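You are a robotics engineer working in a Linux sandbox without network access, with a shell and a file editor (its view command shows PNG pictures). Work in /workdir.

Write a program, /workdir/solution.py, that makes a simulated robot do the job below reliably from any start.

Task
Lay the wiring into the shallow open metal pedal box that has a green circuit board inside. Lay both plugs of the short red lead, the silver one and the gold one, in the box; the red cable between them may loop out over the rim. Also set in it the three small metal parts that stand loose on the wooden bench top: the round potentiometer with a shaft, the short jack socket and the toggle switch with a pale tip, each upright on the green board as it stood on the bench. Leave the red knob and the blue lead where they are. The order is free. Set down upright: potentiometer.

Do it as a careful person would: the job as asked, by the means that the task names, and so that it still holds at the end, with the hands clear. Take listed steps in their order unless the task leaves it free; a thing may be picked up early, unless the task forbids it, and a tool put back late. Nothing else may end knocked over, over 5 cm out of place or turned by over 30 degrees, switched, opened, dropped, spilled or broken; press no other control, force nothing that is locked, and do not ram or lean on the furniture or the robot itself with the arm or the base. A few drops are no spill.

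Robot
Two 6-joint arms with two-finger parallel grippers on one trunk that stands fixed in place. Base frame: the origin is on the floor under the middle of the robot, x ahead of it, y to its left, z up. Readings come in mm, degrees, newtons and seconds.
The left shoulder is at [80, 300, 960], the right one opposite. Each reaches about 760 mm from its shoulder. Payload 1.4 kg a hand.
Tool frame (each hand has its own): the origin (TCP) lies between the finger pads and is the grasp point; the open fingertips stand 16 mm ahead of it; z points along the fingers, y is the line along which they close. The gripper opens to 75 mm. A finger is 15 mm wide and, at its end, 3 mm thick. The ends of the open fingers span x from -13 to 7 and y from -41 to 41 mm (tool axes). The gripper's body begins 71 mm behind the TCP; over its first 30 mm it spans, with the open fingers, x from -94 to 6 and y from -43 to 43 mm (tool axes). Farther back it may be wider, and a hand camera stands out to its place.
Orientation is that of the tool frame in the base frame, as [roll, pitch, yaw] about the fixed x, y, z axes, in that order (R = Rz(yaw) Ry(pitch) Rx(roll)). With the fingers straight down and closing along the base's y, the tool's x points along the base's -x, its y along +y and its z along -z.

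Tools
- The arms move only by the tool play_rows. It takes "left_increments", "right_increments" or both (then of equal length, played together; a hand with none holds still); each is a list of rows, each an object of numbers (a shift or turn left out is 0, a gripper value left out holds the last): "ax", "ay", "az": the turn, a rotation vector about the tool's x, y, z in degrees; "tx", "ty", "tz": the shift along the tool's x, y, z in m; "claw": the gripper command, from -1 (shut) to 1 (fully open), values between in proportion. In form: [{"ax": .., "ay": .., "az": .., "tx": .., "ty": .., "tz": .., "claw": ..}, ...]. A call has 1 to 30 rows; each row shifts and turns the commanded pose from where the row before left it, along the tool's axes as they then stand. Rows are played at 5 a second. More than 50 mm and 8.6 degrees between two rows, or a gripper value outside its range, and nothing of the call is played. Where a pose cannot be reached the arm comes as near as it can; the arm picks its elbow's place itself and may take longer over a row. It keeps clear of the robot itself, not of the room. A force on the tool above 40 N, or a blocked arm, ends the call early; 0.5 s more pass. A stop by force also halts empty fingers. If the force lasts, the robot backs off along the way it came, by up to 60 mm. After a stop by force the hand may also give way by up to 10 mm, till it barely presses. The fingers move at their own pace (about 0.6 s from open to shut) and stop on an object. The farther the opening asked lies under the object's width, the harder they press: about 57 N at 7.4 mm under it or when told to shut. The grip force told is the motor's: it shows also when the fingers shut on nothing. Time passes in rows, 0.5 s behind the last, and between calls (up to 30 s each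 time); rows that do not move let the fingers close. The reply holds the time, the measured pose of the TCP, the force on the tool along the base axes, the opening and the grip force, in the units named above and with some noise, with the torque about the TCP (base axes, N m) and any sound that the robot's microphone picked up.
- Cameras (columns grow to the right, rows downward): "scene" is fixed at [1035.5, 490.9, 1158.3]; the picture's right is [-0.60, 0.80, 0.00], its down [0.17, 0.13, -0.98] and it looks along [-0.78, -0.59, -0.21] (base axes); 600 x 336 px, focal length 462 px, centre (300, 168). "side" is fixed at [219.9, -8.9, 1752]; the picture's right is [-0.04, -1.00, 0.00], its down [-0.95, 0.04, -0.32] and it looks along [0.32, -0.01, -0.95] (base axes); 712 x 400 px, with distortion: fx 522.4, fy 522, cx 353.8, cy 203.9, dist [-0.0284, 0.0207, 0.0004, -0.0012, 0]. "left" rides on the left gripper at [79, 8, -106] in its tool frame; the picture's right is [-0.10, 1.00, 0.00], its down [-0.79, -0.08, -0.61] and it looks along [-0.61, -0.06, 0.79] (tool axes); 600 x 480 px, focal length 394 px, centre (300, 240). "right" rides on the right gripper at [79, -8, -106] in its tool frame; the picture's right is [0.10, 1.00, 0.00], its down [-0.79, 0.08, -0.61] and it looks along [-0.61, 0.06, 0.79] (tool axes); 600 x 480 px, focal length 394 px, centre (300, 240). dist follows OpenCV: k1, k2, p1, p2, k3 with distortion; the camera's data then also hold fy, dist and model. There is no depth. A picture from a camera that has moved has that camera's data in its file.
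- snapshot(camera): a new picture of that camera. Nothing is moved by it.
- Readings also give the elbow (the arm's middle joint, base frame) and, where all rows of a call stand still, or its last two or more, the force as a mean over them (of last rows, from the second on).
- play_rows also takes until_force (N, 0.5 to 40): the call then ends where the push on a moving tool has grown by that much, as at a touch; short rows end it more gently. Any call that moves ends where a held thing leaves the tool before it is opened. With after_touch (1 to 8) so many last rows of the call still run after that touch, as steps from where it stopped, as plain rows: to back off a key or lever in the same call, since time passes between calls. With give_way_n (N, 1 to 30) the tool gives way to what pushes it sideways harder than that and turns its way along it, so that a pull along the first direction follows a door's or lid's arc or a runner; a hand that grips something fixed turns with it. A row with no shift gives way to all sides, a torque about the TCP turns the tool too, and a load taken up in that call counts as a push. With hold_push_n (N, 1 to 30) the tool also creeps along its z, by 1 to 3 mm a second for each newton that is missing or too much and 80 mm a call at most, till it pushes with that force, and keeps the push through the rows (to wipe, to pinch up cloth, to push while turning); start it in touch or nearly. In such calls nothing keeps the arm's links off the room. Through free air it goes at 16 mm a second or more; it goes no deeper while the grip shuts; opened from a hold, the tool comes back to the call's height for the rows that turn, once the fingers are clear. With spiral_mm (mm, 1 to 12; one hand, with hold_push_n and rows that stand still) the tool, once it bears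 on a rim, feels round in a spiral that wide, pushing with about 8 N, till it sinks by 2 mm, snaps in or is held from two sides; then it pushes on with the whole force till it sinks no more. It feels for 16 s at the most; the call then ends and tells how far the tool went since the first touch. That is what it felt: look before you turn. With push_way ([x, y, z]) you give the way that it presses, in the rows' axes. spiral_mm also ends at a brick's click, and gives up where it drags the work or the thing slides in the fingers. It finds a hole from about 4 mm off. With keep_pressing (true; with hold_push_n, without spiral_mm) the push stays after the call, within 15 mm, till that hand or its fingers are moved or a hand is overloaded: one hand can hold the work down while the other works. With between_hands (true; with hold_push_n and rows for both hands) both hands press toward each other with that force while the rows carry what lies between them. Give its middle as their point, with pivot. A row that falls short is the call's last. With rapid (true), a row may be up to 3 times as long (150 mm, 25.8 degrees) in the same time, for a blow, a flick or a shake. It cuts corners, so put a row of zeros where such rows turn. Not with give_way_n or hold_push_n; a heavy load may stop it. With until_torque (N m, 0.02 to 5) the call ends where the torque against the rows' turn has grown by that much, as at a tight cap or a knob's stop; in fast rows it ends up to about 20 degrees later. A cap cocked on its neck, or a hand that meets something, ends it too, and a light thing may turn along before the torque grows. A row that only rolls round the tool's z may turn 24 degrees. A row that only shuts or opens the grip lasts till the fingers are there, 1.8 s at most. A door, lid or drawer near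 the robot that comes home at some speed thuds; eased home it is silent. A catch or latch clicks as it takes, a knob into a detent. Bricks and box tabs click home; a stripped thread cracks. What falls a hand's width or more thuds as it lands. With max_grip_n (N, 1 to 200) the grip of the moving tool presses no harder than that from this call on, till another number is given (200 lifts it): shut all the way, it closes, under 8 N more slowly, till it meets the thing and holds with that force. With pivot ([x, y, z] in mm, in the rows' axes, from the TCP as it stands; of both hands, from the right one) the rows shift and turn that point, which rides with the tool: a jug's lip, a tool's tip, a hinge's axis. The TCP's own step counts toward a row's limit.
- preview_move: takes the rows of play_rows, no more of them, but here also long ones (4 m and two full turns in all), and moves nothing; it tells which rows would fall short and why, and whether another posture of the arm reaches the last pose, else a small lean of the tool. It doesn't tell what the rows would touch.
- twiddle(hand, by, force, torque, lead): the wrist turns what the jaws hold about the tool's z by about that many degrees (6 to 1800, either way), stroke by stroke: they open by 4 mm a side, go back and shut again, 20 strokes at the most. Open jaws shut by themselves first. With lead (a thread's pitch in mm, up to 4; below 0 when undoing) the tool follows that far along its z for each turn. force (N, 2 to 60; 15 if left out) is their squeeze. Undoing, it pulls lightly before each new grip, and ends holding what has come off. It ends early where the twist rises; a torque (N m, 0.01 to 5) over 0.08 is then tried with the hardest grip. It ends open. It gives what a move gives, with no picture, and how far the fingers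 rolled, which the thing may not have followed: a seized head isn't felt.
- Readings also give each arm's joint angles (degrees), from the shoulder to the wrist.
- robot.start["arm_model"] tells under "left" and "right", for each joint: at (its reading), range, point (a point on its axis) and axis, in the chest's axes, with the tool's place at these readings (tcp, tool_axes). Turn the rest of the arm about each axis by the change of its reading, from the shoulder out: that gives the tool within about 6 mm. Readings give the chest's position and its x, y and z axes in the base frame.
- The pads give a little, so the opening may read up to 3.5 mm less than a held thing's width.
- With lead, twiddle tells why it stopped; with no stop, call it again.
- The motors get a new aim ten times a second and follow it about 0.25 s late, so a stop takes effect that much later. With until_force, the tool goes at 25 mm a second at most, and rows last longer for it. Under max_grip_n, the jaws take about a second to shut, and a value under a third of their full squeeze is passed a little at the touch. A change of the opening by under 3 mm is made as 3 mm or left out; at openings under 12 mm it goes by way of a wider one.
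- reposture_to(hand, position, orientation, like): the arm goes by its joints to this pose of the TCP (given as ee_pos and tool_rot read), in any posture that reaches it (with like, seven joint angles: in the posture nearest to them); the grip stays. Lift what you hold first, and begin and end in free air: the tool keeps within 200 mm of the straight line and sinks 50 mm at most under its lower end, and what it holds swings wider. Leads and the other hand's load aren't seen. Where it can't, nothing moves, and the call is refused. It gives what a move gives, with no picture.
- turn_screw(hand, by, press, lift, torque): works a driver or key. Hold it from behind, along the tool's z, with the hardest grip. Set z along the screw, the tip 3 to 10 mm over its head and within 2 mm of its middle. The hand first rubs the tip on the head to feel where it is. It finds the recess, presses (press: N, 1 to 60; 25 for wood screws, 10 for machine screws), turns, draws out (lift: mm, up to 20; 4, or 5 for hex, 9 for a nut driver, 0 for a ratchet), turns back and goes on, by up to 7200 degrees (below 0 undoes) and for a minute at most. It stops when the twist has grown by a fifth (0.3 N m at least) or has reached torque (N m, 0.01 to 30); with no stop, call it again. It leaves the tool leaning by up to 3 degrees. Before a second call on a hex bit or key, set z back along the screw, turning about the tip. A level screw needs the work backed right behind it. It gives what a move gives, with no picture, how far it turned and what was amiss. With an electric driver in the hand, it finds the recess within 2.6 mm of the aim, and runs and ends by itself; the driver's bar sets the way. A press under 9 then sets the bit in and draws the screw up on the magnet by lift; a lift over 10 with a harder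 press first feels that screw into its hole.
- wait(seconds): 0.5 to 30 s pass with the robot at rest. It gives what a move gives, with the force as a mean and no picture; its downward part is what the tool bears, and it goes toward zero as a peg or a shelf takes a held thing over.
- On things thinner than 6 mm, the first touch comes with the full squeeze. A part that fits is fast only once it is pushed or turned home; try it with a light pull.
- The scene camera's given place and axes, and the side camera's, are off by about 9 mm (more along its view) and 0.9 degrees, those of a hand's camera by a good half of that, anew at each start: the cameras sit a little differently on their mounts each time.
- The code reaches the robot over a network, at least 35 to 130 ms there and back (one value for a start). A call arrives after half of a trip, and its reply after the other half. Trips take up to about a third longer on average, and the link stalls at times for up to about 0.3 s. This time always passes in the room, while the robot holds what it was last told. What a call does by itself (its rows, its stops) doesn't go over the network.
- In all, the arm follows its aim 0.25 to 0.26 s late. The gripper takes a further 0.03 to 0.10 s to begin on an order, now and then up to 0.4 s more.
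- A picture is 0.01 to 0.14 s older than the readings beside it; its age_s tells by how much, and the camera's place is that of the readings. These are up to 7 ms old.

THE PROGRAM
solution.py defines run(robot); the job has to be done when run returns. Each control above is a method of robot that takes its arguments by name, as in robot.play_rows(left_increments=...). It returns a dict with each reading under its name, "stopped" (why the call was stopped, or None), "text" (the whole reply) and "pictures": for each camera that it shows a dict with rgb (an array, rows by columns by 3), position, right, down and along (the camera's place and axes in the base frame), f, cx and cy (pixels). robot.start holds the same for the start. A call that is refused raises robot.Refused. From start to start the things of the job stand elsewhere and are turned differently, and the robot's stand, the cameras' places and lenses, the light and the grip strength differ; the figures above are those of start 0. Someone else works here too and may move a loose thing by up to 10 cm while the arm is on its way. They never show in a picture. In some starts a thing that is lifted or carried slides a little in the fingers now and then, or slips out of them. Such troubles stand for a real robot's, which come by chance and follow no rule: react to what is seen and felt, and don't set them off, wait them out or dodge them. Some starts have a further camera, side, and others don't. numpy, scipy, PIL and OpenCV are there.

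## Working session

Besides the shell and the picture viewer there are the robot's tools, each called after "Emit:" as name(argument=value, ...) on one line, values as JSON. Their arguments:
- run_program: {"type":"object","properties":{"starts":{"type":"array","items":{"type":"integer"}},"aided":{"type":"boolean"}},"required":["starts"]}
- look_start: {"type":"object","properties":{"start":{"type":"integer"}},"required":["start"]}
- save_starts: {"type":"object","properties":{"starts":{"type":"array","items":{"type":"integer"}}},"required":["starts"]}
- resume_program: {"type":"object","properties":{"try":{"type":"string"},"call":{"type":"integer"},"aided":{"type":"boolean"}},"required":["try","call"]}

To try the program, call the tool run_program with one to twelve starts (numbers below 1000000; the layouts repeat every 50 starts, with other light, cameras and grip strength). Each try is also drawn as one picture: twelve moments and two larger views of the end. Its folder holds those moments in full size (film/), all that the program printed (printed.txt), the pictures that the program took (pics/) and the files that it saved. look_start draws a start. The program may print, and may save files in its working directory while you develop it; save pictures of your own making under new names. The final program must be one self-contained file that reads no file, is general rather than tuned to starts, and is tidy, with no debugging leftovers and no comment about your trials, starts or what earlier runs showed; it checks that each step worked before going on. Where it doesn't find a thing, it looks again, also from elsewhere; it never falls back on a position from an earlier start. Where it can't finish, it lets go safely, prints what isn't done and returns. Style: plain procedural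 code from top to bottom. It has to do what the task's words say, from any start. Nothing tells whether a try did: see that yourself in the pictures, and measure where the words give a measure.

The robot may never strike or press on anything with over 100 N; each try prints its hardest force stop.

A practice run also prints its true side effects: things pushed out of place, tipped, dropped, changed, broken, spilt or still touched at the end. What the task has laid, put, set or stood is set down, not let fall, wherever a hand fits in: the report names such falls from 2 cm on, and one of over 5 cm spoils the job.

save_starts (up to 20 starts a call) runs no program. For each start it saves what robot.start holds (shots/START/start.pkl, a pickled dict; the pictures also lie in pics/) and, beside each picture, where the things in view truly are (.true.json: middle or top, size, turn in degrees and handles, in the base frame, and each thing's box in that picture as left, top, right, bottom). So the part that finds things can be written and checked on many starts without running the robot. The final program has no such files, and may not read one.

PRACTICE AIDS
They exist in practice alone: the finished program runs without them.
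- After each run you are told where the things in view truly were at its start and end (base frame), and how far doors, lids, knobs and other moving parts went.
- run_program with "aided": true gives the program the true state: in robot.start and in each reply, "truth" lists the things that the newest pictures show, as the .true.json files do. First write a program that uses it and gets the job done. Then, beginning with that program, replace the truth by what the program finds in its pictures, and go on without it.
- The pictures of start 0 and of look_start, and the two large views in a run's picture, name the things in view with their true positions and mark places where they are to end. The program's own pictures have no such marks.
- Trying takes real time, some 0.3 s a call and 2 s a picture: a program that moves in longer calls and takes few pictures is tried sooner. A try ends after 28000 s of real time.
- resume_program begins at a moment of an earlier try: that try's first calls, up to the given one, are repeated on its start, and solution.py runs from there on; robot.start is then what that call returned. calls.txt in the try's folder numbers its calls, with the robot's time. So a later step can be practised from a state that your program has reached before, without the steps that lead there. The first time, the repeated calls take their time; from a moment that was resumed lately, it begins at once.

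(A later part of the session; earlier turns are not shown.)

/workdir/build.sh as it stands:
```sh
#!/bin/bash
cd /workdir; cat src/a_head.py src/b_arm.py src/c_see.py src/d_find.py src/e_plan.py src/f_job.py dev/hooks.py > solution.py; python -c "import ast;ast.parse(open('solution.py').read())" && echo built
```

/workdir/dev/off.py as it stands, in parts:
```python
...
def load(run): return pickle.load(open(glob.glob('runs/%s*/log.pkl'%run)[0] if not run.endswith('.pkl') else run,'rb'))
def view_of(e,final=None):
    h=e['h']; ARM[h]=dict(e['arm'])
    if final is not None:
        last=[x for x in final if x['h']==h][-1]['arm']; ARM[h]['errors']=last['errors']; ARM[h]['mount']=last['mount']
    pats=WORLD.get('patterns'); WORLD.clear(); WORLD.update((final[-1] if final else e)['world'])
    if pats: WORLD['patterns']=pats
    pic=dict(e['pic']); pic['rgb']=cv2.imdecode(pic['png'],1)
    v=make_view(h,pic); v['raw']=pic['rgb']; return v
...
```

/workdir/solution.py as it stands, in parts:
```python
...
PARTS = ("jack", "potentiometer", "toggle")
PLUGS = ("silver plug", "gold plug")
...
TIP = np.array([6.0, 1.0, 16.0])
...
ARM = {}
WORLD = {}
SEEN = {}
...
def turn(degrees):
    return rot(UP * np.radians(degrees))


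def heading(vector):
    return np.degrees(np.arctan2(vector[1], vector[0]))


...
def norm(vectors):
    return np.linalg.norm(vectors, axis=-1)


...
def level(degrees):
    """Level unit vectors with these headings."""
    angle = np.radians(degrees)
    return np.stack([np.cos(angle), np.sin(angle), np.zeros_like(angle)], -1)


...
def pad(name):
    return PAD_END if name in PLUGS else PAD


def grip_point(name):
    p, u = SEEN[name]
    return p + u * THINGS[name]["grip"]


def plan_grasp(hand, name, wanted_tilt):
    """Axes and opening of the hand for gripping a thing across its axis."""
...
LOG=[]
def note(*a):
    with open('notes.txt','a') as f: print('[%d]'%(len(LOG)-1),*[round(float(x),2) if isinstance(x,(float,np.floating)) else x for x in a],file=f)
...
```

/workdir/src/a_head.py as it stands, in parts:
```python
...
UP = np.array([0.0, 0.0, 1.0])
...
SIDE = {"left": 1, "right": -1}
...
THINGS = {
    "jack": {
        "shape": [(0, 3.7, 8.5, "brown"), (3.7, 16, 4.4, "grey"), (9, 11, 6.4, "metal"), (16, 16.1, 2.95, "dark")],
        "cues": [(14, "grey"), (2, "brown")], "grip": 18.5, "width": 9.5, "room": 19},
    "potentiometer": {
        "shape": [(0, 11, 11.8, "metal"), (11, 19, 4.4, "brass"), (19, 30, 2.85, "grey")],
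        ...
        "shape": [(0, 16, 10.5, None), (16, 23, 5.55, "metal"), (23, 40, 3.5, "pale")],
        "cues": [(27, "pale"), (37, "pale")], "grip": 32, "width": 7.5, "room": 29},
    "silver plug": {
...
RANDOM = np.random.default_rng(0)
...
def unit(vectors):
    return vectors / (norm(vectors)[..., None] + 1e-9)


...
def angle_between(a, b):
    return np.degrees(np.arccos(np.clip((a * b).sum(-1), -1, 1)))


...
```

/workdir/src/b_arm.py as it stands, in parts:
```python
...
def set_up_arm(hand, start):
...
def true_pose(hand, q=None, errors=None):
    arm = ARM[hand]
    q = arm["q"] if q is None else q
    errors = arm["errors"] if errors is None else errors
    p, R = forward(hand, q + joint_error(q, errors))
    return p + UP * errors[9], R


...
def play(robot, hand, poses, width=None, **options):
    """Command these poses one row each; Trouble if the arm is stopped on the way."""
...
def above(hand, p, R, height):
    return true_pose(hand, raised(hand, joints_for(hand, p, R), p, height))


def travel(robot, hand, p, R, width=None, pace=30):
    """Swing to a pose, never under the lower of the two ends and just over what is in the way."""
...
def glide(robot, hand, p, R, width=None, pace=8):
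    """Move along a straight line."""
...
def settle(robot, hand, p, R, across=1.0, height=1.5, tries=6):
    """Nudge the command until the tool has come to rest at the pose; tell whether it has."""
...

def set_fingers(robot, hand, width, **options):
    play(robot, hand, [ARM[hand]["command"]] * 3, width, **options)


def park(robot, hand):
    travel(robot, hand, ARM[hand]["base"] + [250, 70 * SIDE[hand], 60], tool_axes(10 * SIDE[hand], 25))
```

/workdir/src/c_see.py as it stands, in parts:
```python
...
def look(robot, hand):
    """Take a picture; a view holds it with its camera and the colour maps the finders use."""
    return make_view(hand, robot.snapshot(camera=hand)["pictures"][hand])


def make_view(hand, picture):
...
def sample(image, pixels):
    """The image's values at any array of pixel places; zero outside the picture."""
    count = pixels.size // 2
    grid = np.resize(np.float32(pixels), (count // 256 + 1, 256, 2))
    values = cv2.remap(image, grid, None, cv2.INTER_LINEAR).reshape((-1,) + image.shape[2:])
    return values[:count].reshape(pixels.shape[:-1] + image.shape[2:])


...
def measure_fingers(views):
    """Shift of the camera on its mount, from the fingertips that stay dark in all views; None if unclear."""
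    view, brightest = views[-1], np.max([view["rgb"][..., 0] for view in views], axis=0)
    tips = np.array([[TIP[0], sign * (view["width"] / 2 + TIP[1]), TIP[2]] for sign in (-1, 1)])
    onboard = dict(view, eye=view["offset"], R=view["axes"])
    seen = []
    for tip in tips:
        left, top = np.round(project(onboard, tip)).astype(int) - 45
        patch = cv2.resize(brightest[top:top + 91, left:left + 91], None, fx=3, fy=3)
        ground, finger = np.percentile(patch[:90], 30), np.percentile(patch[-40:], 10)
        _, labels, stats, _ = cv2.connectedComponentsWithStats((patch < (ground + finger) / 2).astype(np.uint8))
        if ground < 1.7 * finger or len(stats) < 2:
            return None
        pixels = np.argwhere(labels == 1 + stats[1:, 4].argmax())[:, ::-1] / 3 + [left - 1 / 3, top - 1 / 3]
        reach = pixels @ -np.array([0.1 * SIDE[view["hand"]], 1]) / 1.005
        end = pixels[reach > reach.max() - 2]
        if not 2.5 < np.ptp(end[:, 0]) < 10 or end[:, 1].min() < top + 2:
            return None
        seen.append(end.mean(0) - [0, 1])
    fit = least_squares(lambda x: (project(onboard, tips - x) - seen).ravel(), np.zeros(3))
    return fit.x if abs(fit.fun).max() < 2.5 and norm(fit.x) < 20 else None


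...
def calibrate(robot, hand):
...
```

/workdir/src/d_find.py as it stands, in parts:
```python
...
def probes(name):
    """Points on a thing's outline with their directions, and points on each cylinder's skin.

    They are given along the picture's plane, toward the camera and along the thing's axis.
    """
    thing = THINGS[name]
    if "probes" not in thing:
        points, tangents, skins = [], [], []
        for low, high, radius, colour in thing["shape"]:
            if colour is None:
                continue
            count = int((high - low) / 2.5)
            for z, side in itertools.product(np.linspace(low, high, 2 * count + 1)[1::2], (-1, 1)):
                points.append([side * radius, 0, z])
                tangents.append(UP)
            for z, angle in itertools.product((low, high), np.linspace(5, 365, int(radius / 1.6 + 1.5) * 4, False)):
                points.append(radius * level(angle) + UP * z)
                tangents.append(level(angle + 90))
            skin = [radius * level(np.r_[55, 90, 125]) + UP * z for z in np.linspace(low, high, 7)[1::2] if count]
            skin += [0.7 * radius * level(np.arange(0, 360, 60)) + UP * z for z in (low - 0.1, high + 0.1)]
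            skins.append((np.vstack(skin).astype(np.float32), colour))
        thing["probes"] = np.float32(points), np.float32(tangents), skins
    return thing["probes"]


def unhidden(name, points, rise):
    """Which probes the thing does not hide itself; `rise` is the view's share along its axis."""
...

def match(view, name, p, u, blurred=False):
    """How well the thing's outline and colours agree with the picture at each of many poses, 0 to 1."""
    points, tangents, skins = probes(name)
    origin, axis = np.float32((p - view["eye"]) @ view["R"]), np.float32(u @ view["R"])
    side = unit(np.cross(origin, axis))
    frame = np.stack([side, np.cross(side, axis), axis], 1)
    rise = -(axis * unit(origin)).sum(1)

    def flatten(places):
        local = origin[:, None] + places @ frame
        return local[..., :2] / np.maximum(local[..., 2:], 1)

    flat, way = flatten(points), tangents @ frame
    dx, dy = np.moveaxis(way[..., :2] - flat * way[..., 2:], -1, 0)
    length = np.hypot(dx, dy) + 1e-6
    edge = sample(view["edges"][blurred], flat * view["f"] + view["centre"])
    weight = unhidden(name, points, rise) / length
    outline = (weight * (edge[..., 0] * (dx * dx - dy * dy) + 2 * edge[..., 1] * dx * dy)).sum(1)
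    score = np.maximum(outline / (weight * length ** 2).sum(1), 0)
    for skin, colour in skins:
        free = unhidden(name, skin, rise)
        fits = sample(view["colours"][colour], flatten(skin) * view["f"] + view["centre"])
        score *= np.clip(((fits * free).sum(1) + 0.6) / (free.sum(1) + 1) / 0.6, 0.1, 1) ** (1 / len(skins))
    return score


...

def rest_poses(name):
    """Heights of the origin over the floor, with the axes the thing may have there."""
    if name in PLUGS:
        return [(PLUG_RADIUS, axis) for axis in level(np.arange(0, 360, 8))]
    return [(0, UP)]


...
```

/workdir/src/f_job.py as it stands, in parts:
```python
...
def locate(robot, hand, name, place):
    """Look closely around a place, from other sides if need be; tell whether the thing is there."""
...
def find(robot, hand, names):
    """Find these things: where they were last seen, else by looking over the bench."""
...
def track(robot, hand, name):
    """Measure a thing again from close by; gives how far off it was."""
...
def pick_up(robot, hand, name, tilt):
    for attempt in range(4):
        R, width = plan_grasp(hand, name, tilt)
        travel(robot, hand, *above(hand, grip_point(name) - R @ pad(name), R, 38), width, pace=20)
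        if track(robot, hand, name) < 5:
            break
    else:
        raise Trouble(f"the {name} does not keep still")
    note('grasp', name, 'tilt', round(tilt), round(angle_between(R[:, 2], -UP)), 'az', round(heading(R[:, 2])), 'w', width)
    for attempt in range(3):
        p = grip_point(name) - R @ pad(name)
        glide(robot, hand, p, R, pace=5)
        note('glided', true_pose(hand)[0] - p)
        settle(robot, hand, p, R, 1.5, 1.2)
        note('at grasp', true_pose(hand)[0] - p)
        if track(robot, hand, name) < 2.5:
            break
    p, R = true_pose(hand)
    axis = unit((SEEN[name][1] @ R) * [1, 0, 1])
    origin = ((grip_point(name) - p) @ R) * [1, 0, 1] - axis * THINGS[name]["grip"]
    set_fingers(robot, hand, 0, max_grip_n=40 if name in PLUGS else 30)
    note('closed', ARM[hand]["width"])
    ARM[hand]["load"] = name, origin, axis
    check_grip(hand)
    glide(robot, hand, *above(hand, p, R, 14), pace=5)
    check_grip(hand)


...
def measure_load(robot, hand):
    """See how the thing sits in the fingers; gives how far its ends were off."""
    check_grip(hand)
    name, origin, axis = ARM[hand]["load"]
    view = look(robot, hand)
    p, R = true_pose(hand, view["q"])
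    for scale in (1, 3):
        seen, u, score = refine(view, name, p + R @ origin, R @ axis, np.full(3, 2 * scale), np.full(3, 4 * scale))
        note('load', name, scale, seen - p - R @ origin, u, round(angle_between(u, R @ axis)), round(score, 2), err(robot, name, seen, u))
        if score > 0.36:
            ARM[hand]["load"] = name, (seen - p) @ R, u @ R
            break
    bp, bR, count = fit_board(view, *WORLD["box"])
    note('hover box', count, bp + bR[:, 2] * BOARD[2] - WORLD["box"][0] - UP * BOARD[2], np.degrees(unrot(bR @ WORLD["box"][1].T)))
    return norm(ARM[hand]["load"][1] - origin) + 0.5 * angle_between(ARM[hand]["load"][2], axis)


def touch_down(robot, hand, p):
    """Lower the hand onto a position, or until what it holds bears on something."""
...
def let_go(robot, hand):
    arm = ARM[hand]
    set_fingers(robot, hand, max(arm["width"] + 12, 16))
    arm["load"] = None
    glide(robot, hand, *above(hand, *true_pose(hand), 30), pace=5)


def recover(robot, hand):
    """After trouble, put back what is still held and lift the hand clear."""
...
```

View /workdir/m.png

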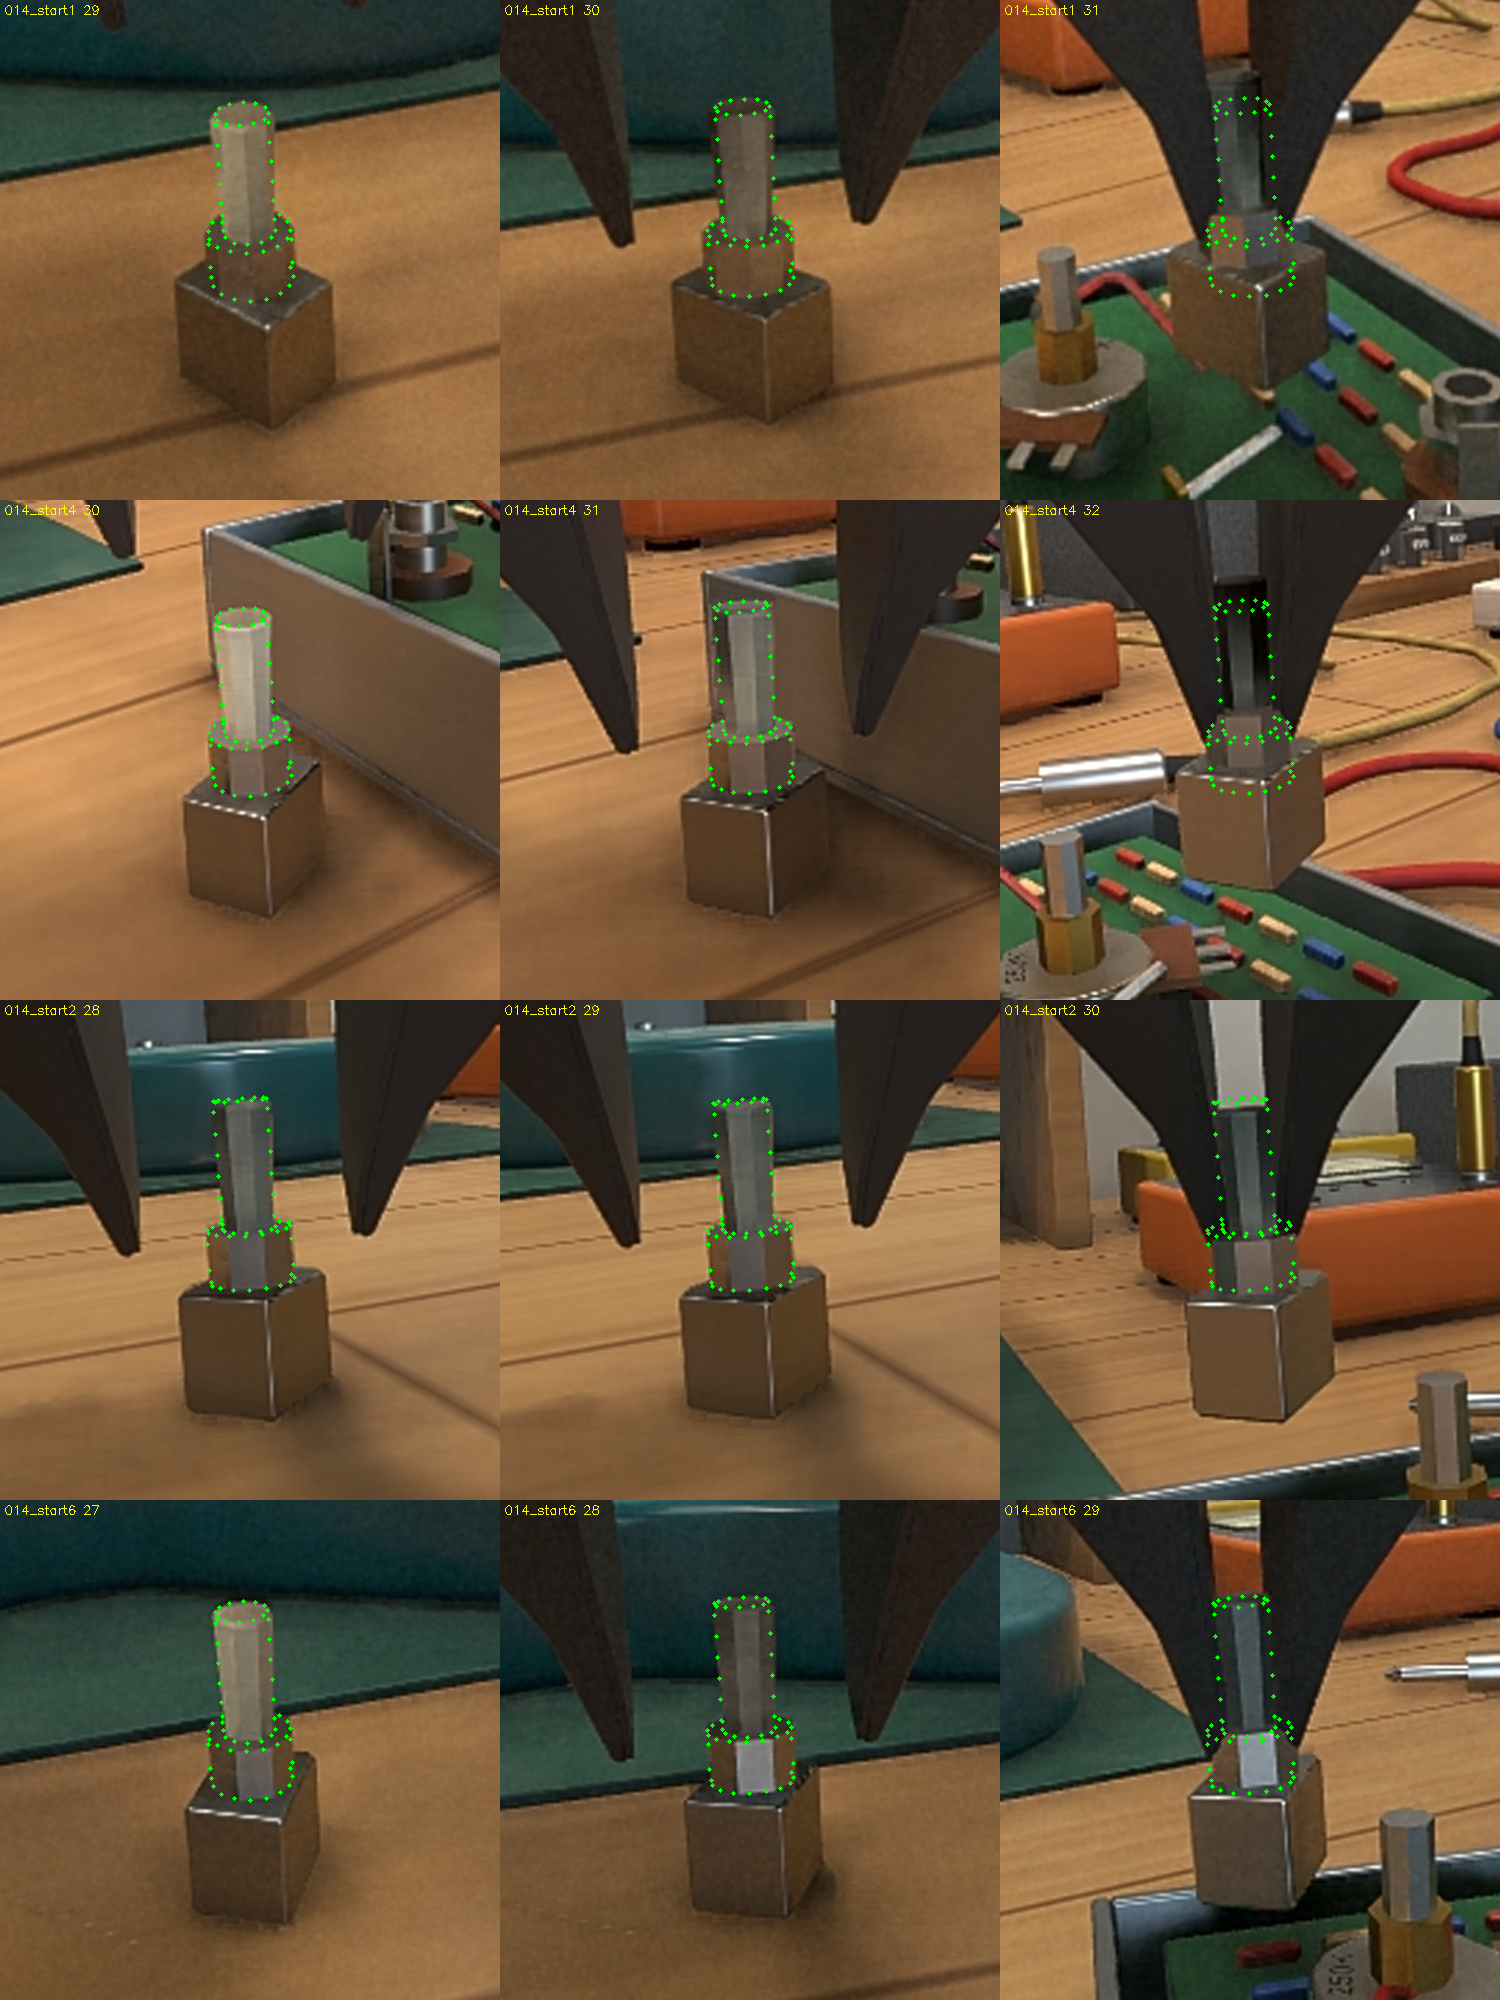

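```bash
cd /workdir && python - <<'E'
s=open('src/d_find.py').read()
old=s[s.index('def match('):s.index('def rest_poses(')]
new='''def block_probes(half):
    """Points on the edges of a block, with their directions and the two faces that meet there."""
    signs = list(itertools.product(range(3), (-1, 1), (-1, 1), (-0.75, -0.25, 0.25, 0.75)))
    return np.float32([[half * (np.roll([share, a, b], axis) + UP), np.eye(3)[axis], np.roll([0, a, b], axis)]
                       for axis, a, b, share in signs]).transpose(1, 0, 2)


def match(view, name, p, u, spin=None, blurred=False, coloured=True):
    """How well the thing's outline and colours agree with the picture at each of many poses, 0 to 1."""
    points, tangents, skins = probes(name)
    origin, axis = np.float32((p - view["eye"]) @ view["R"]), np.float32(u @ view["R"])
    side = unit(np.cross(origin, axis))
    frame = np.stack([side, np.cross(side, axis), axis], 1)
    rise = -(axis * unit(origin)).sum(1)

    def flatten(places, axes):
        local = origin[:, None] + places @ axes
        return local[..., :2] / np.maximum(local[..., 2:], 1)

    def outline(places, directions, axes, shown):
        flat, way = flatten(places, axes), directions @ axes
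        dx, dy = np.moveaxis(way[..., :2] - flat * way[..., 2:], -1, 0)
        length = np.hypot(dx, dy) + 1e-6
        edge = sample(view["edges"][blurred], flat * view["f"] + view["centre"])
        agreement = (edge[..., 0] * (dx * dx - dy * dy) + 2 * edge[..., 1] * dx * dy) / length
        return np.array([(shown * agreement).sum(1), (shown * length).sum(1)])

    sums = outline(points, tangents, frame, unhidden(name, points, rise))
    if spin is not None and "block" in THINGS[name]:
        points, tangents, faces = THINGS[name]["block probes"]
        turned = np.float32(Rotation.from_rotvec(np.outer(spin, UP)).as_matrix()) @ frame
        eye = -origin[:, None] @ turned.transpose(0, 2, 1)
        sums += outline(points, tangents, turned, ((eye - points) * faces > 0).any(-1))
    score = np.maximum(sums[0] / sums[1], 0)
    for skin, colour in skins if coloured else []:
        free = unhidden(name, skin, rise)
        fits = sample(view["colours"][colour], flatten(skin, frame) * view["f"] + view["centre"])
        score *= np.clip(((fits * free).sum(1) + 0.6) / (free.sum(1) + 1) / 0.6, 0.1, 1) ** (1 / len(skins))
    return score


def refine(view, name, p, u, shift, lean, coloured=True):
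    """Best pose near a guess, with its score; `shift` and `lean` are how far origin and axis may be off."""
    scale = np.r_[shift, np.radians(lean)]
    middle, spread, spin = np.zeros(6), np.eye(6), None
    for step in range(12):
        tries = middle + RANDOM.normal(size=(400 if step < 2 else 150, 6)) @ spread.T
        tries[0] = middle
        ps, us = p + tries[:, :3] * scale[:3], unit(u + tries[:, 3:] * scale[3:])
        if step > 1:
            spins = np.radians(np.arange(0, 180, 3))
            spin = np.full(len(ps), spins[match(view, name, ps[[0] * 60], us[[0] * 60], spins, step < 5, False).argmax()])
        scores = match(view, name, ps, us, spin, step < 4, coloured)
        order = np.argsort(0.004 * (tries ** 2).sum(1) - scores)
        best = tries[order[:20]]
        spread = np.linalg.cholesky((best - middle).T @ (best - middle) / 20 + 1e-3 * np.eye(6))
        middle = best[:8].mean(0)
    return ps[order[0]], us[order[0]], scores[order[0]]


'''
s=s.replace(old,new)
s=s.replace('''        thing["probes"] = np.float32(points), np.float32(tangents), skins
''','''        thing["probes"] = np.float32(points), np.float32(tangents), skins
        thing["block probes"] = block_probes(np.array(thing.get("block", UP)))
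''')
open('src/d_find.py','w').write(s)
s=open('src/a_head.py').read()
s=s.replace('''"cues": [(27, "pale"), (37, "pale")], "grip": 32''','''"block": [9, 7, 8], "cues": [(27, "pale"), (37, "pale")], "grip": 32''')
open('src/a_head.py','w').write(s)
s=open('src/c_see.py').read()
s=s.replace('np.max([view["rgb"][..., 0] for view in views], axis=0)','np.max([view["rgb"] for view in views], axis=(0, 3))')
open('src/c_see.py','w').write(s)
E
cat > dev/t12.py <<'E'
# fingertip measurement on all runs, with and without the start picture
exec(open('/workdir/dev/off.py').read())
for run in sorted(glob.glob('runs/01[3-9]*/log.pkl')+glob.glob('runs/0[2-9]*/log.pkl')):
    L=load(run); s=int(run.split('start')[1].split('/')[0])%50
    if not os.path.exists('shots/%d'%s): continue
    st=pickle.load(open('shots/%d/start.pkl'%s,'rb'))
    for h in SIDE:
        es=[e for e in L if e['h']==h and 'calibrate' in e['tag'] and e['arm']['width']>70][:4]
        if not es: continue
        vs=[view_of(e) for e in es]; v0=make_view(h,st['pictures'][h])
        print(run[5:16],h,measure_fingers(vs),measure_fingers([v0]+vs),measure_fingers([v0]))
E
python dev/t12.py
cat > dev/t13.py <<'E'
# track / in-hand refinement: errors and scores, with and without colour, and from wrong places
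exec(open('/workdir/dev/off.py').read())
NAMES={'jack':'spare jack','potentiometer':'potentiometer','toggle':'spare toggle','silver plug':'red lead silver plug','gold plug':'red lead gold plug'}
for run in sys.argv[2:]:
    L=load(run)
    for i,e in enumerate(L):
        if e['tag'][1]!='measure_load' or sys.argv[1] not in e['arm']['load'][0]: continue
        v=view_of(e); p,R=true_pose(e['h'],v['q']); n,o,a=e['arm']['load']; t=[t for t in e['truth'] if t['name']==NAMES[n]][0]
        out=[]
        for col in (True,False,False):
            q,u,sc=refine(v,n,p+R@o,R@a,np.full(3,2.5),np.full(3,4),col)
            out.append('%.2f %s tilt %.0f'%(sc,q-p-R@o,angle_between(u,UP)))
        false=[refine(v,n,p+R@(o+d),R@a,np.full(3,2.5),np.full(3,4),False)[2] for d in ([0,22,0],[0,-22,0],[20,0,20])]
        print(run,i,n[:3],'true tilt',t['tilt'],' | '.join(out),'false',np.round(false,2).tolist())
E
python dev/t13.py '' 013 014_start1 014_start2 014_start3 014_start4 014_start6 | sed 's/\(0\.[0-9][0-9]\)[0-9]*/\1/g'
```

```text
013_start0/ left [-0.8  5.6  0.7] [-0.8  5.6  0.7] None
013_start0/ right [-3.1  0.   5.9] [-3.2  0.   5.9] None
014_start1/ left [-2.   2.3 -1.5] [-2.   2.3 -1.5] None
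014_start1/ right [ 3.1  3.3 -6.1] [ 3.1  3.3 -6.1] None
014_start2/ left [ 1.7 -5.  -4.5] [ 1.7 -5.  -4.5] [ 1.1 -5.  -3.6]
014_start2/ right [ 0.2  2.4 -5.8] [ 0.2  2.4 -5.8] [-0.6  2.5 -4.6]
014_start3/ left [-0.3  1.2  0.2] [-0.4  1.2  0.2] [-0.4  1.3  0.3]
014_start3/ right [-12.1  -4.3  12.3] [-12.1  -4.3  12.3] [-12.3  -4.3  12.7]
014_start4/ left [ 5.8 -3.8 -1.1] [ 5.8 -3.8 -1.1] None
014_start4/ right [-1.2 -3.3  4.3] [-1.2 -3.4  4.3] None
014_start5/ right [14.7 -3.1 -9.1] [14.6 -3.1 -9.1] None
014_start6/ left [ 4.5 -2.   3. ] [ 4.4 -2.   3. ] None
014_start6/ right [ 2.3  7.1 -0.8] [ 2.2  7.2 -0.8] None
013 16 jac true tilt 2 0.64 [0.8 0.2 0.6] tilt 2 | 0.64 [0.8 0.2 0.6] tilt 2 | 0.64 [0.5 0.3 0.7] tilt 2 false [0.50, 0.49, 0.27]
013 22 pot true tilt 2 0.58 [-0.3  0.3 -1.5] tilt 1 | 0.58 [-0.3  0.3 -1.5] tilt 1 | 0.58 [-0.3  0.3 -1.5] tilt 1 false [0.31, 0.25, 0.25]
013 29 tog true tilt 2 0.36 [ 0.6 -0.4 -0.4] tilt 1 | 0.55 [ 1.6 -1.3 -0.6] tilt 1 | 0.55 [ 1.5 -1.2 -0.6] tilt 0 false [0.25, 0.43, 0.37]
013 30 tog true tilt 5 0.38 [-2.6  1.3  0.3] tilt 1 | 0.48 [-4.   2.4  0.2] tilt 3 | 0.47 [-1.8  0.6  0. ] tilt 1 false [0.33, 0.43, 0.31]
013 38 sil true tilt 87 0.44 [ 0.1 -0.4 -0.5] tilt 87 | 0.61 [-0.8 -0.5 -0.5] tilt 88 | 0.61 [-0.8 -0.5 -0.5] tilt 88 false [0.25, 0.36, 0.23]
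013 52 gol true tilt 89 0.46 [-1.9 -0.   0.7] tilt 89 | 0.66 [-3.  -0.2  0.7] tilt 90 | 0.66 [-2.8 -0.2  0.6] tilt 90 false [0.23, 0.25, 0.34]
014_start1 16 jac true tilt 2 0.47 [ 1.9 -0.2 -0.1] tilt 1 | 0.47 [ 1.6  0.1 -0. ] tilt 1 | 0.47 [ 1.8 -0.1 -0.1] tilt 1 false [0.34, 0.34, 0.23]
014_start1 24 pot true tilt 2 0.52 [ 0.7  0.2 -1.4] tilt 2 | 0.53 [ 0.9  0.2 -1.5] tilt 2 | 0.53 [ 0.9  0.1 -1.5] tilt 2 false [0.25, 0.34, 0.15]
014_start1 31 tog true tilt 2 0.30 [2.3 0.5 3.2] tilt 1 | 0.42 [ 3.3 -0.3  2.9] tilt 1 | 0.41 [3.  0.1 2.9] tilt 1 false [0.25, 0.18, 0.20]
014_start1 39 sil true tilt 89 0.51 [-3.2 -0.6  1. ] tilt 89 | 0.60 [-1.5 -0.2 -0.3] tilt 90 | 0.60 [-1.6 -0.2 -0.2] tilt 90 false [0.18, 0.41, 0.23]
014_start1 47 gol true tilt 88 0.62 [0.7 0.9 0.4] tilt 88 | 0.69 [-1.1  0.3  0.7] tilt 89 | 0.70 [-1.5  0.5  0.8] tilt 89 false [0.28, 0.21, 0.23]
014_start2 16 jac true tilt 4 0.46 [-0.2 -0.1 -0.8] tilt 5 | 0.49 [ 0.8 -0.5 -1. ] tilt 6 | 0.49 [ 0.8 -0.5 -1.1] tilt 5 false [0.46, 0.57, 0.30]
014_start2 22 pot true tilt 1 0.66 [ 1.8 -1.5 -1.8] tilt 1 | 0.65 [ 1.7 -1.5 -1.8] tilt 1 | 0.65 [ 1.8 -1.5 -1.8] tilt 1 false [0.34, 0.33, 0.36]
014_start2 30 tog true tilt 3 0.64 [ 2.5 -1.6 -1.4] tilt 1 | 0.64 [ 2.4 -1.6 -1.4] tilt 1 | 0.64 [ 2.2 -1.5 -1.4] tilt 1 false [0.28, 0.34, 0.43]
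014_start2 31 tog true tilt 7 0.55 [-1.1 -0.6  0.1] tilt 1 | 0.64 [-0.7 -0.1 -0.3] tilt 3 | 0.65 [-1.  -0.9 -0.3] tilt 1 false [0.25, 0.43, 0.41]
014_start2 40 sil true tilt 89 0.44 [0.1 0.6 0.5] tilt 90 | 0.65 [-0.5  0.7  0.3] tilt 91 | 0.65 [-0.4  0.7  0.3] tilt 91 false [0.27, 0.43, 0.27]
014_start2 47 gol true tilt 92 0.47 [ 2.3  0.2 -0.8] tilt 91 | 0.67 [ 1.1  0.2 -0.8] tilt 92 | 0.67 [ 0.9  0.2 -0.7] tilt 92 false [0.20, 0.41, 0.37]
014_start2 48 gol true tilt 82 0.46 [ 2.9 -0.1 -0.8] tilt 91 | 0.67 [1.2 0.2 2.6] tilt 83 | 0.67 [1.4 0.2 2.6] tilt 83 false [0.31, 0.40, 0.31]
014_start3 21 jac true tilt 2 0.62 [-1.5 -0.1 -1. ] tilt 2 | 0.63 [-1.4 -0.1 -1. ] tilt 2 | 0.63 [-1.6  0.1 -0.9] tilt 2 false [0.46, 0.62, 0.37]
014_start4 16 jac true tilt 3 0.53 [ 0.7 -0.3 -2.5] tilt 1 | 0.56 [ 0.7 -0.3 -2.4] tilt 2 | 0.56 [ 0.5 -0.1 -2.4] tilt 2 false [0.52, 0.54, 0.34]
014_start4 26 pot true tilt 2 0.50 [ 0.4 -0.9 -1. ] tilt 1 | 0.55 [ 1.6 -1.2 -1.4] tilt 1 | 0.55 [ 1.8 -1.4 -1.5] tilt 1 false [0.38, 0.37, 0.20]
014_start4 32 tog true tilt 3 0.20 [ 0.1 -0.6  3.5] tilt 2 | 0.56 [ 2.8 -2.2  1.9] tilt 1 | 0.56 [ 2.8 -2.2  1.9] tilt 1 false [0.40, 0.31, 0.27]
014_start4 40 sil true tilt 89 0.49 [ 1.   0.5 -0.6] tilt 88 | 0.58 [-0.8 -0.1 -0.3] tilt 90 | 0.58 [-0.9 -0.2 -0.3] tilt 90 false [0.33, 0.37, 0.43]
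014_start4 49 gol true tilt 90 0.55 [-4.6 -0.9 -0.4] tilt 89 | 0.64 [-5.2 -1.4 -0.6] tilt 90 | 0.65 [-5.4 -1.1 -0.3] tilt 90 false [0.36, 0.20, 0.28]
014_start6 17 jac true tilt 2 0.62 [-2.7  0.7 -2.1] tilt 1 | 0.62 [-2.5  0.7 -2.2] tilt 1 | 0.62 [-2.5  0.6 -2.2] tilt 1 false [0.60, 0.54, 0.28]
014_start6 23 pot true tilt 2 0.59 [ 0.6 -0.8 -1.2] tilt 1 | 0.59 [ 0.6 -0.8 -1.3] tilt 0 | 0.59 [ 0.3 -0.9 -1.2] tilt 2 false [0.27, 0.38, 0.31]
014_start6 29 tog true tilt 1 0.44 [ 5.3 -2.8 -1.7] tilt 3 | 0.52 [ 2.2 -2.1 -0.6] tilt 3 | 0.52 [ 2.1 -2.1 -0.6] tilt 3 false [0.37, 0.25, 0.34]
014_start6 30 tog true tilt 9 0.44 [-0.3 -1.9  0.9] tilt 6 | 0.62 [ 0.8 -3.3 -0.4] tilt 2 | 0.62 [ 0.8 -3.4 -0.4] tilt 2 false [0.31, 0.40, 0.40]
014_start6 38 sil true tilt 89 0.48 [ 0.7 -0.  -0.5] tilt 89 | 0.58 [ 0.1 -0.  -0.5] tilt 89 | 0.58 [-0.  -0.  -0.5] tilt 89 false [0.31, 0.40, 0.17]
014_start6 46 gol true tilt 90 0.59 [-2.  -0.3  1.2] tilt 90 | 0.66 [-2.2 -0.2  1.1] tilt 91 | 0.66 [-2.5 -0.2  1.2] tilt 91 false [0.21, 0.28, 0.20]
```

```bash
cd /workdir && python - <<'E'
s=open('src/c_see.py').read()
s=s.replace("norm(fit.x) < 20 else None","norm(fit.x) < 35 else None")
open('src/c_see.py','w').write(s)
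s=open('src/f_job.py').read()
s=s.replace("np.full(3, 2 * scale), np.full(3, 4 * scale))","np.full(3, 2.5 * scale), np.full(3, 4 * scale), False)").replace("if score > 0.36:","if score > 0.4:")
s=s.replace('''    set_fingers(robot, hand, 0, max_grip_n=40 if name in PLUGS else 30)
    note('closed', ARM[hand]["width"])
    ARM[hand]["load"] = name, origin, axis
''','''    ARM[hand]["load"] = name, origin, axis
    set_fingers(robot, hand, 0, max_grip_n=40 if name in PLUGS else 30)
    note('closed', ARM[hand]["width"], origin)
''')
open('src/f_job.py','w').write(s)
s=open('src/b_arm.py').read()
s=s.replace('''def set_fingers(robot, hand, width, **options):
    play(robot, hand, [ARM[hand]["command"]] * 3, width, **options)
''','''def set_fingers(robot, hand, width, **options):
    """Work the fingers with the arm at rest; their opening afterwards tells what they hold."""
    for attempt in range(2):
        try:
            return play(robot, hand, [ARM[hand]["command"]] * 3, width, **options)
        except Trouble:
            continue
''')
open('src/b_arm.py','w').write(s)
E
cat > dev/e9.py <<'E'

def _run(robot):
    for hand in SIDE:
        set_up_arm(hand, robot.start); make_view(hand, robot.start["pictures"][hand])
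        p, R = true_pose(hand); glide(robot, hand, p + [-30, 0, 90], R, pace=25); park(robot, hand)
    hand='left'; calibrate(robot,hand); rng=np.random.default_rng(int(abs(WORLD['box'][0][0]*1000))%100000)
    find(robot,hand,PARTS); names=list(PARTS); rec=[]
    for case in range(21):
        if not names: break
        name=(names+[n for n in names if n=='jack'])[case%(len(names)+('jack' in names))]
        tilt=rng.choice([30,36,44,52]); along=rng.uniform(-8,9); dz=rng.uniform(-2.5,3); force=rng.choice([12,30])
        try:
            if not locate(robot,hand,name,SEEN.pop(name)[0]): names.remove(name); note('LOST',name); continue
            R,width=plan_grasp(hand,name,tilt); off=level(heading(R[:,2]))*-along+UP*dz
            travel(robot,hand,*above(hand,grip_point(name)+off-R@pad(name),R,38),width,pace=20); track(robot,hand,name)
            for attempt in range(2):
                p=grip_point(name)+off-R@pad(name); glide(robot,hand,p,R,pace=5); settle(robot,hand,p,R,1.5,1.2)
                if track(robot,hand,name)<3: break
            p,R=true_pose(hand); o,a=(SEEN[name][0]-p)@R,SEEN[name][1]@R
            ARM[hand]['load']=name,o*[1,0,1],a; set_fingers(robot,hand,0,max_grip_n=float(force)); w=ARM[hand]['width']; p2,R2=true_pose(hand); o2=None; w2=0
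            if w>2:
                try:
                    glide(robot,hand,*above(hand,p,R,10),pace=5); w2=ARM[hand]['width']; measure_load(robot,hand); o2=ARM[hand]['load'][1:]
                    tgt=p2 if o2 is None else np.r_[p[:2],SEEN[name][0][2]-(R@o2[0])[2]]
                    glide(robot,hand,tgt+UP*3,R,pace=4); touch_down(robot,hand,tgt)
                except Trouble as t: note('TROUBLE',t)
                let_go(robot,hand)
            else:
                look(robot,hand); ARM[hand]['load']=None; glide(robot,hand,*above(hand,p,R,30),pace=6)
            tip=p+R@(TIP*[1,0,1]); rel=turn(-heading(R[:,2]))@(SEEN[name][0]-tip)
            note('CASE',name,'tilt',round(angle_between(R[:,2],-UP)),'rel',rel,'F',force,'w',w,w2,'hand moved',turn(-heading(R[:,2]))@(p2-p),'slid',None if o2 is None else turn(-heading(R[:,2]))@R@(o2[0]-o*[1,0,1]))
            rec.append(dict(name=name,tilt=angle_between(R[:,2],-UP),o=o,a=a,rel=rel,force=force,w=w,w2=w2,o2=o2,pic=len(LOG)-1))
        except Trouble as t:
            note('TROUBLE',t); recover(robot,hand)
            if name not in SEEN: names.remove(name)
    pickle.dump(rec,open('rec.pkl','wb')); park(robot,hand)
E
./build.sh; cat dev/e9.py >> solution.py
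```

```text
built
```

Emit:
run_program(starts=[0,1,3,6], aided=true)

```text
start 0: the program ran to its end; ended at 457 s after 358 calls; force stops 0; side effects: none; picture: runs/015_start0/film.png
truly, at the start (base frame, mm): red lead silver plug middle [513.0, -185.0, 867.0], turned -90.0 degrees; open pedal chassis middle [583.0, -31.0, 880.0], turned -3.0 degrees; red lead gold plug middle [513.0, -245.0, 867.0], turned 90.0 degrees; potentiometer middle [492.0, 122.0, 875.0], turned 36.0 degrees; spare jack middle [530.0, 184.0, 868.0], turned 136.0 degrees; spare toggle middle [610.0, 49.0, 880.0], turned -130.0 degrees; blue lead silver plug middle [513.0, -325.0, 867.0], turned -90.0 degrees; spare knob middle [520.0, 230.0, 867.0], turned 90.0 degrees; blue lead gold plug middle [513.0, -385.0, 867.0], turned 90.0 degrees; blue lead middle [625.0, -349.0, 864.0]; red lead middle [625.0, -209.0, 864.0]; rechargeable battery middle [550.0, -505.0, 889.0], turned -90.0 degrees; rechargeable battery middle [550.0, -535.0, 889.0], turned -90.0 degrees; battery holder middle [550.0, -550.0, 871.0], turned -90.0 degrees; rechargeable battery middle [550.0, -565.0, 889.0], turned -90.0 degrees; rechargeable battery middle [550.0, -595.0, 889.0], turned -90.0 degrees
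truly, at the end (base frame, mm): red lead silver plug middle [513.0, -185.0, 867.0], turned -90.0 degrees; open pedal chassis middle [583.0, -31.0, 880.0], turned -3.0 degrees; red lead gold plug middle [513.0, -245.0, 867.0], turned 90.0 degrees; potentiometer middle [496.0, 120.0, 875.0], turned 41.0 degrees; spare jack middle [536.0, 193.0, 868.0], turned 133.0 degrees; spare toggle middle [605.0, 49.0, 880.0], turned -111.0 degrees; blue lead gold plug middle [513.0, -385.0, 867.0], turned 90.0 degrees; blue lead silver plug middle [513.0, -325.0, 867.0], turned -90.0 degrees; spare knob middle [520.0, 230.0, 867.0], turned 90.0 degrees; rechargeable battery middle [550.0, -505.0, 889.0], turned -90.0 degrees; rechargeable battery middle [550.0, -535.0, 889.0], turned -90.0 degrees; battery holder middle [550.0, -550.0, 871.0], turned -90.0 degrees; rechargeable battery middle [550.0, -565.0, 889.0], turned -90.0 degrees; blue lead middle [625.0, -349.0, 864.0]; rechargeable battery middle [550.0, -595.0, 889.0], turned -90.0 degrees; red lead middle [625.0, -209.0, 864.0]
truly, parts that move: tuner power switch turns from -12 (shut) to 12 (open) degrees: -12 at the start, -12 to -12 on the way, -12 at the end

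start 1: the program ran to its end; ended at 441 s after 356 calls; force stops 0; side effects: none; picture: runs/015_start1/film.png
truly, at the start (base frame, mm): red lead silver plug middle [513.0, -135.0, 867.0], turned -90.0 degrees; open pedal chassis middle [540.0, 35.0, 880.0], turned 171.0 degrees; red lead gold plug middle [513.0, -195.0, 867.0], turned 90.0 degrees; potentiometer middle [614.0, 226.0, 875.0], turned -112.0 degrees; spare jack middle [538.0, 217.0, 868.0], turned 75.0 degrees; spare toggle middle [640.0, 180.0, 880.0], turned -150.0 degrees; spare knob middle [520.0, 280.0, 867.0], turned 90.0 degrees; blue lead silver plug middle [513.0, -275.0, 867.0], turned -90.0 degrees; blue lead gold plug middle [513.0, -335.0, 867.0], turned 90.0 degrees; rechargeable battery middle [550.0, -455.0, 889.0], turned -90.0 degrees; blue lead middle [625.0, -299.0, 864.0]; rechargeable battery middle [550.0, -485.0, 889.0], turned -90.0 degrees; battery holder middle [550.0, -500.0, 871.0], turned -90.0 degrees; rechargeable battery middle [550.0, -515.0, 889.0], turned -90.0 degrees; red lead middle [625.0, -159.0, 864.0]; rechargeable battery middle [550.0, -545.0, 889.0], turned -90.0 degrees
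truly, at the end (base frame, mm): red lead silver plug middle [513.0, -135.0, 867.0], turned -90.0 degrees; open pedal chassis middle [540.0, 35.0, 880.0], turned 171.0 degrees; red lead gold plug middle [513.0, -195.0, 867.0], turned 90.0 degrees; potentiometer middle [658.0, 322.0, 875.0], turned -109.0 degrees; spare jack middle [539.0, 234.0, 868.0], turned 65.0 degrees; spare toggle middle [629.0, 178.0, 880.0], turned -167.0 degrees; spare knob middle [520.0, 280.0, 867.0], turned 90.0 degrees; blue lead gold plug middle [513.0, -335.0, 867.0], turned 90.0 degrees; blue lead silver plug middle [513.0, -275.0, 867.0], turned -90.0 degrees; rechargeable battery middle [550.0, -455.0, 889.0], turned -90.0 degrees; rechargeable battery middle [550.0, -485.0, 889.0], turned -90.0 degrees; rechargeable battery middle [550.0, -515.0, 889.0], turned -90.0 degrees; battery holder middle [550.0, -500.0, 871.0], turned -90.0 degrees; rechargeable battery middle [550.0, -545.0, 889.0], turned -90.0 degrees; blue lead middle [625.0, -299.0, 864.0]; guitar pickup middle [540.0, -670.0, 869.0], turned -100.0 degrees
truly, parts that move: guitar volume knob turns from 0 (shut) to 300 (open) degrees: 300 at the start, 300 to 300 on the way, 300 at the end; guitar sixth string slides from 0 (shut) to 3 (open) mm: -0 at the start, -0 to -0 on the way, -0 at the end; guitar fifth string slides from 0 (shut) to 3 (open) mm: -0 at the start, -0 to -0 on the way, -0 at the end; guitar fourth string slides from 0 (shut) to 3 (open) mm: -0 at the start, -0 to -0 on the way, -0 at the end; guitar third string slides from 0 (shut) to 3 (open) mm: -0 at the start, -0 to -0 on the way, -0 at the end; guitar tone knob turns from 0 (shut) to 300 (open) degrees: 300 at the start, 300 to 300 on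 the way, 300 at the end

start 3: the program ran to its end; ended at 448 s after 352 calls; force stops 0; side effects: none; picture: runs/015_start3/film.png
truly, at the start (base frame, mm): red lead silver plug middle [463.0, -185.0, 867.0], turned -90.0 degrees; open pedal chassis middle [502.0, -30.0, 880.0], turned 23.0 degrees; red lead gold plug middle [463.0, -245.0, 867.0], turned 90.0 degrees; potentiometer middle [509.0, 116.0, 875.0], turned -64.0 degrees; spare jack middle [519.0, 240.0, 868.0], turned -134.0 degrees; spare toggle middle [567.0, 221.0, 880.0], turned 153.0 degrees; blue lead silver plug middle [463.0, -325.0, 867.0], turned -90.0 degrees; spare knob middle [470.0, 230.0, 867.0], turned 90.0 degrees; blue lead gold plug middle [463.0, -385.0, 867.0], turned 90.0 degrees; blue lead middle [575.0, -349.0, 864.0]; red lead middle [575.0, -209.0, 864.0]; rechargeable battery middle [500.0, -505.0, 889.0], turned -90.0 degrees; rechargeable battery middle [500.0, -535.0, 889.0], turned -90.0 degrees; battery holder middle [500.0, -550.0, 871.0], turned -90.0 degrees; rechargeable battery middle [500.0, -565.0, 889.0], turned -90.0 degrees; guitar lead silver plug middle [681.0, -157.0, 867.0], turned 151.0 degrees
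truly, at the end (base frame, mm): red lead silver plug middle [463.0, -185.0, 867.0], turned -90.0 degrees; open pedal chassis middle [502.0, -30.0, 880.0], turned 23.0 degrees; red lead gold plug middle [463.0, -245.0, 867.0], turned 90.0 degrees; potentiometer middle [508.0, 110.0, 875.0], turned -64.0 degrees; spare jack middle [507.0, 234.0, 868.0], turned -133.0 degrees; spare toggle middle [571.0, 218.0, 880.0], turned 150.0 degrees; blue lead gold plug middle [463.0, -385.0, 867.0], turned 90.0 degrees; blue lead silver plug middle [463.0, -325.0, 867.0], turned -90.0 degrees; spare knob middle [470.0, 230.0, 867.0], turned 90.0 degrees; rechargeable battery middle [500.0, -505.0, 889.0], turned -90.0 degrees; rechargeable battery middle [500.0, -535.0, 889.0], turned -90.0 degrees; battery holder middle [500.0, -550.0, 871.0], turned -90.0 degrees; rechargeable battery middle [500.0, -565.0, 889.0], turned -90.0 degrees; blue lead middle [575.0, -349.0, 864.0]; rechargeable battery middle [500.0, -595.0, 889.0], turned -90.0 degrees; red lead middle [575.0, -209.0, 864.0]

start 6: the program ran to its end; ended at 419 s after 352 calls; force stops 0; side effects: none; picture: runs/015_start6/film.png
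truly, at the start (base frame, mm): red lead silver plug middle [513.0, -185.0, 867.0], turned -90.0 degrees; open pedal chassis middle [502.0, -14.0, 880.0], turned -103.0 degrees; red lead gold plug middle [513.0, -245.0, 867.0], turned 90.0 degrees; potentiometer middle [532.0, 103.0, 875.0], turned -26.0 degrees; spare jack middle [560.0, 227.0, 868.0], turned 145.0 degrees; spare toggle middle [665.0, 196.0, 880.0], turned -31.0 degrees; blue lead silver plug middle [513.0, -325.0, 867.0], turned -90.0 degrees; spare knob middle [520.0, 230.0, 867.0], turned 90.0 degrees; blue lead gold plug middle [513.0, -385.0, 867.0], turned 90.0 degrees; blue lead middle [625.0, -349.0, 864.0]; red lead middle [625.0, -209.0, 864.0]; rechargeable battery middle [550.0, -505.0, 889.0], turned -90.0 degrees; rechargeable battery middle [550.0, -535.0, 889.0], turned -90.0 degrees; battery holder middle [550.0, -550.0, 871.0], turned -90.0 degrees; rechargeable battery middle [550.0, -565.0, 889.0], turned -90.0 degrees; rechargeable battery middle [550.0, -595.0, 889.0], turned -90.0 degrees
truly, at the end (base frame, mm): red lead silver plug middle [513.0, -185.0, 867.0], turned -90.0 degrees; open pedal chassis middle [502.0, -14.0, 880.0], turned -103.0 degrees; red lead gold plug middle [513.0, -245.0, 867.0], turned 90.0 degrees; potentiometer middle [532.0, 98.0, 875.0], turned -28.0 degrees; spare jack middle [562.0, 228.0, 868.0], turned 141.0 degrees; spare toggle middle [662.0, 198.0, 880.0], turned -14.0 degrees; blue lead gold plug middle [513.0, -385.0, 867.0], turned 90.0 degrees; blue lead silver plug middle [513.0, -325.0, 867.0], turned -90.0 degrees; spare knob middle [520.0, 230.0, 867.0], turned 90.0 degrees; rechargeable battery middle [550.0, -505.0,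 889.0], turned -90.0 degrees; rechargeable battery middle [550.0, -535.0, 889.0], turned -90.0 degrees; battery holder middle [550.0, -550.0, 871.0], turned -90.0 degrees; rechargeable battery middle [550.0, -565.0, 889.0], turned -90.0 degrees; blue lead middle [625.0, -349.0, 864.0]; rechargeable battery middle [550.0, -595.0, 889.0], turned -90.0 degrees; red lead middle [625.0, -209.0, 864.0]
truly, parts that move: guitar volume knob turns from 0 (shut) to 300 (open) degrees: 300 at the start, 300 to 300 on the way, 300 at the end; guitar tone knob turns from 0 (shut) to 300 (open) degrees: 300 at the start, 300 to 300 on the way, 300 at the end
```

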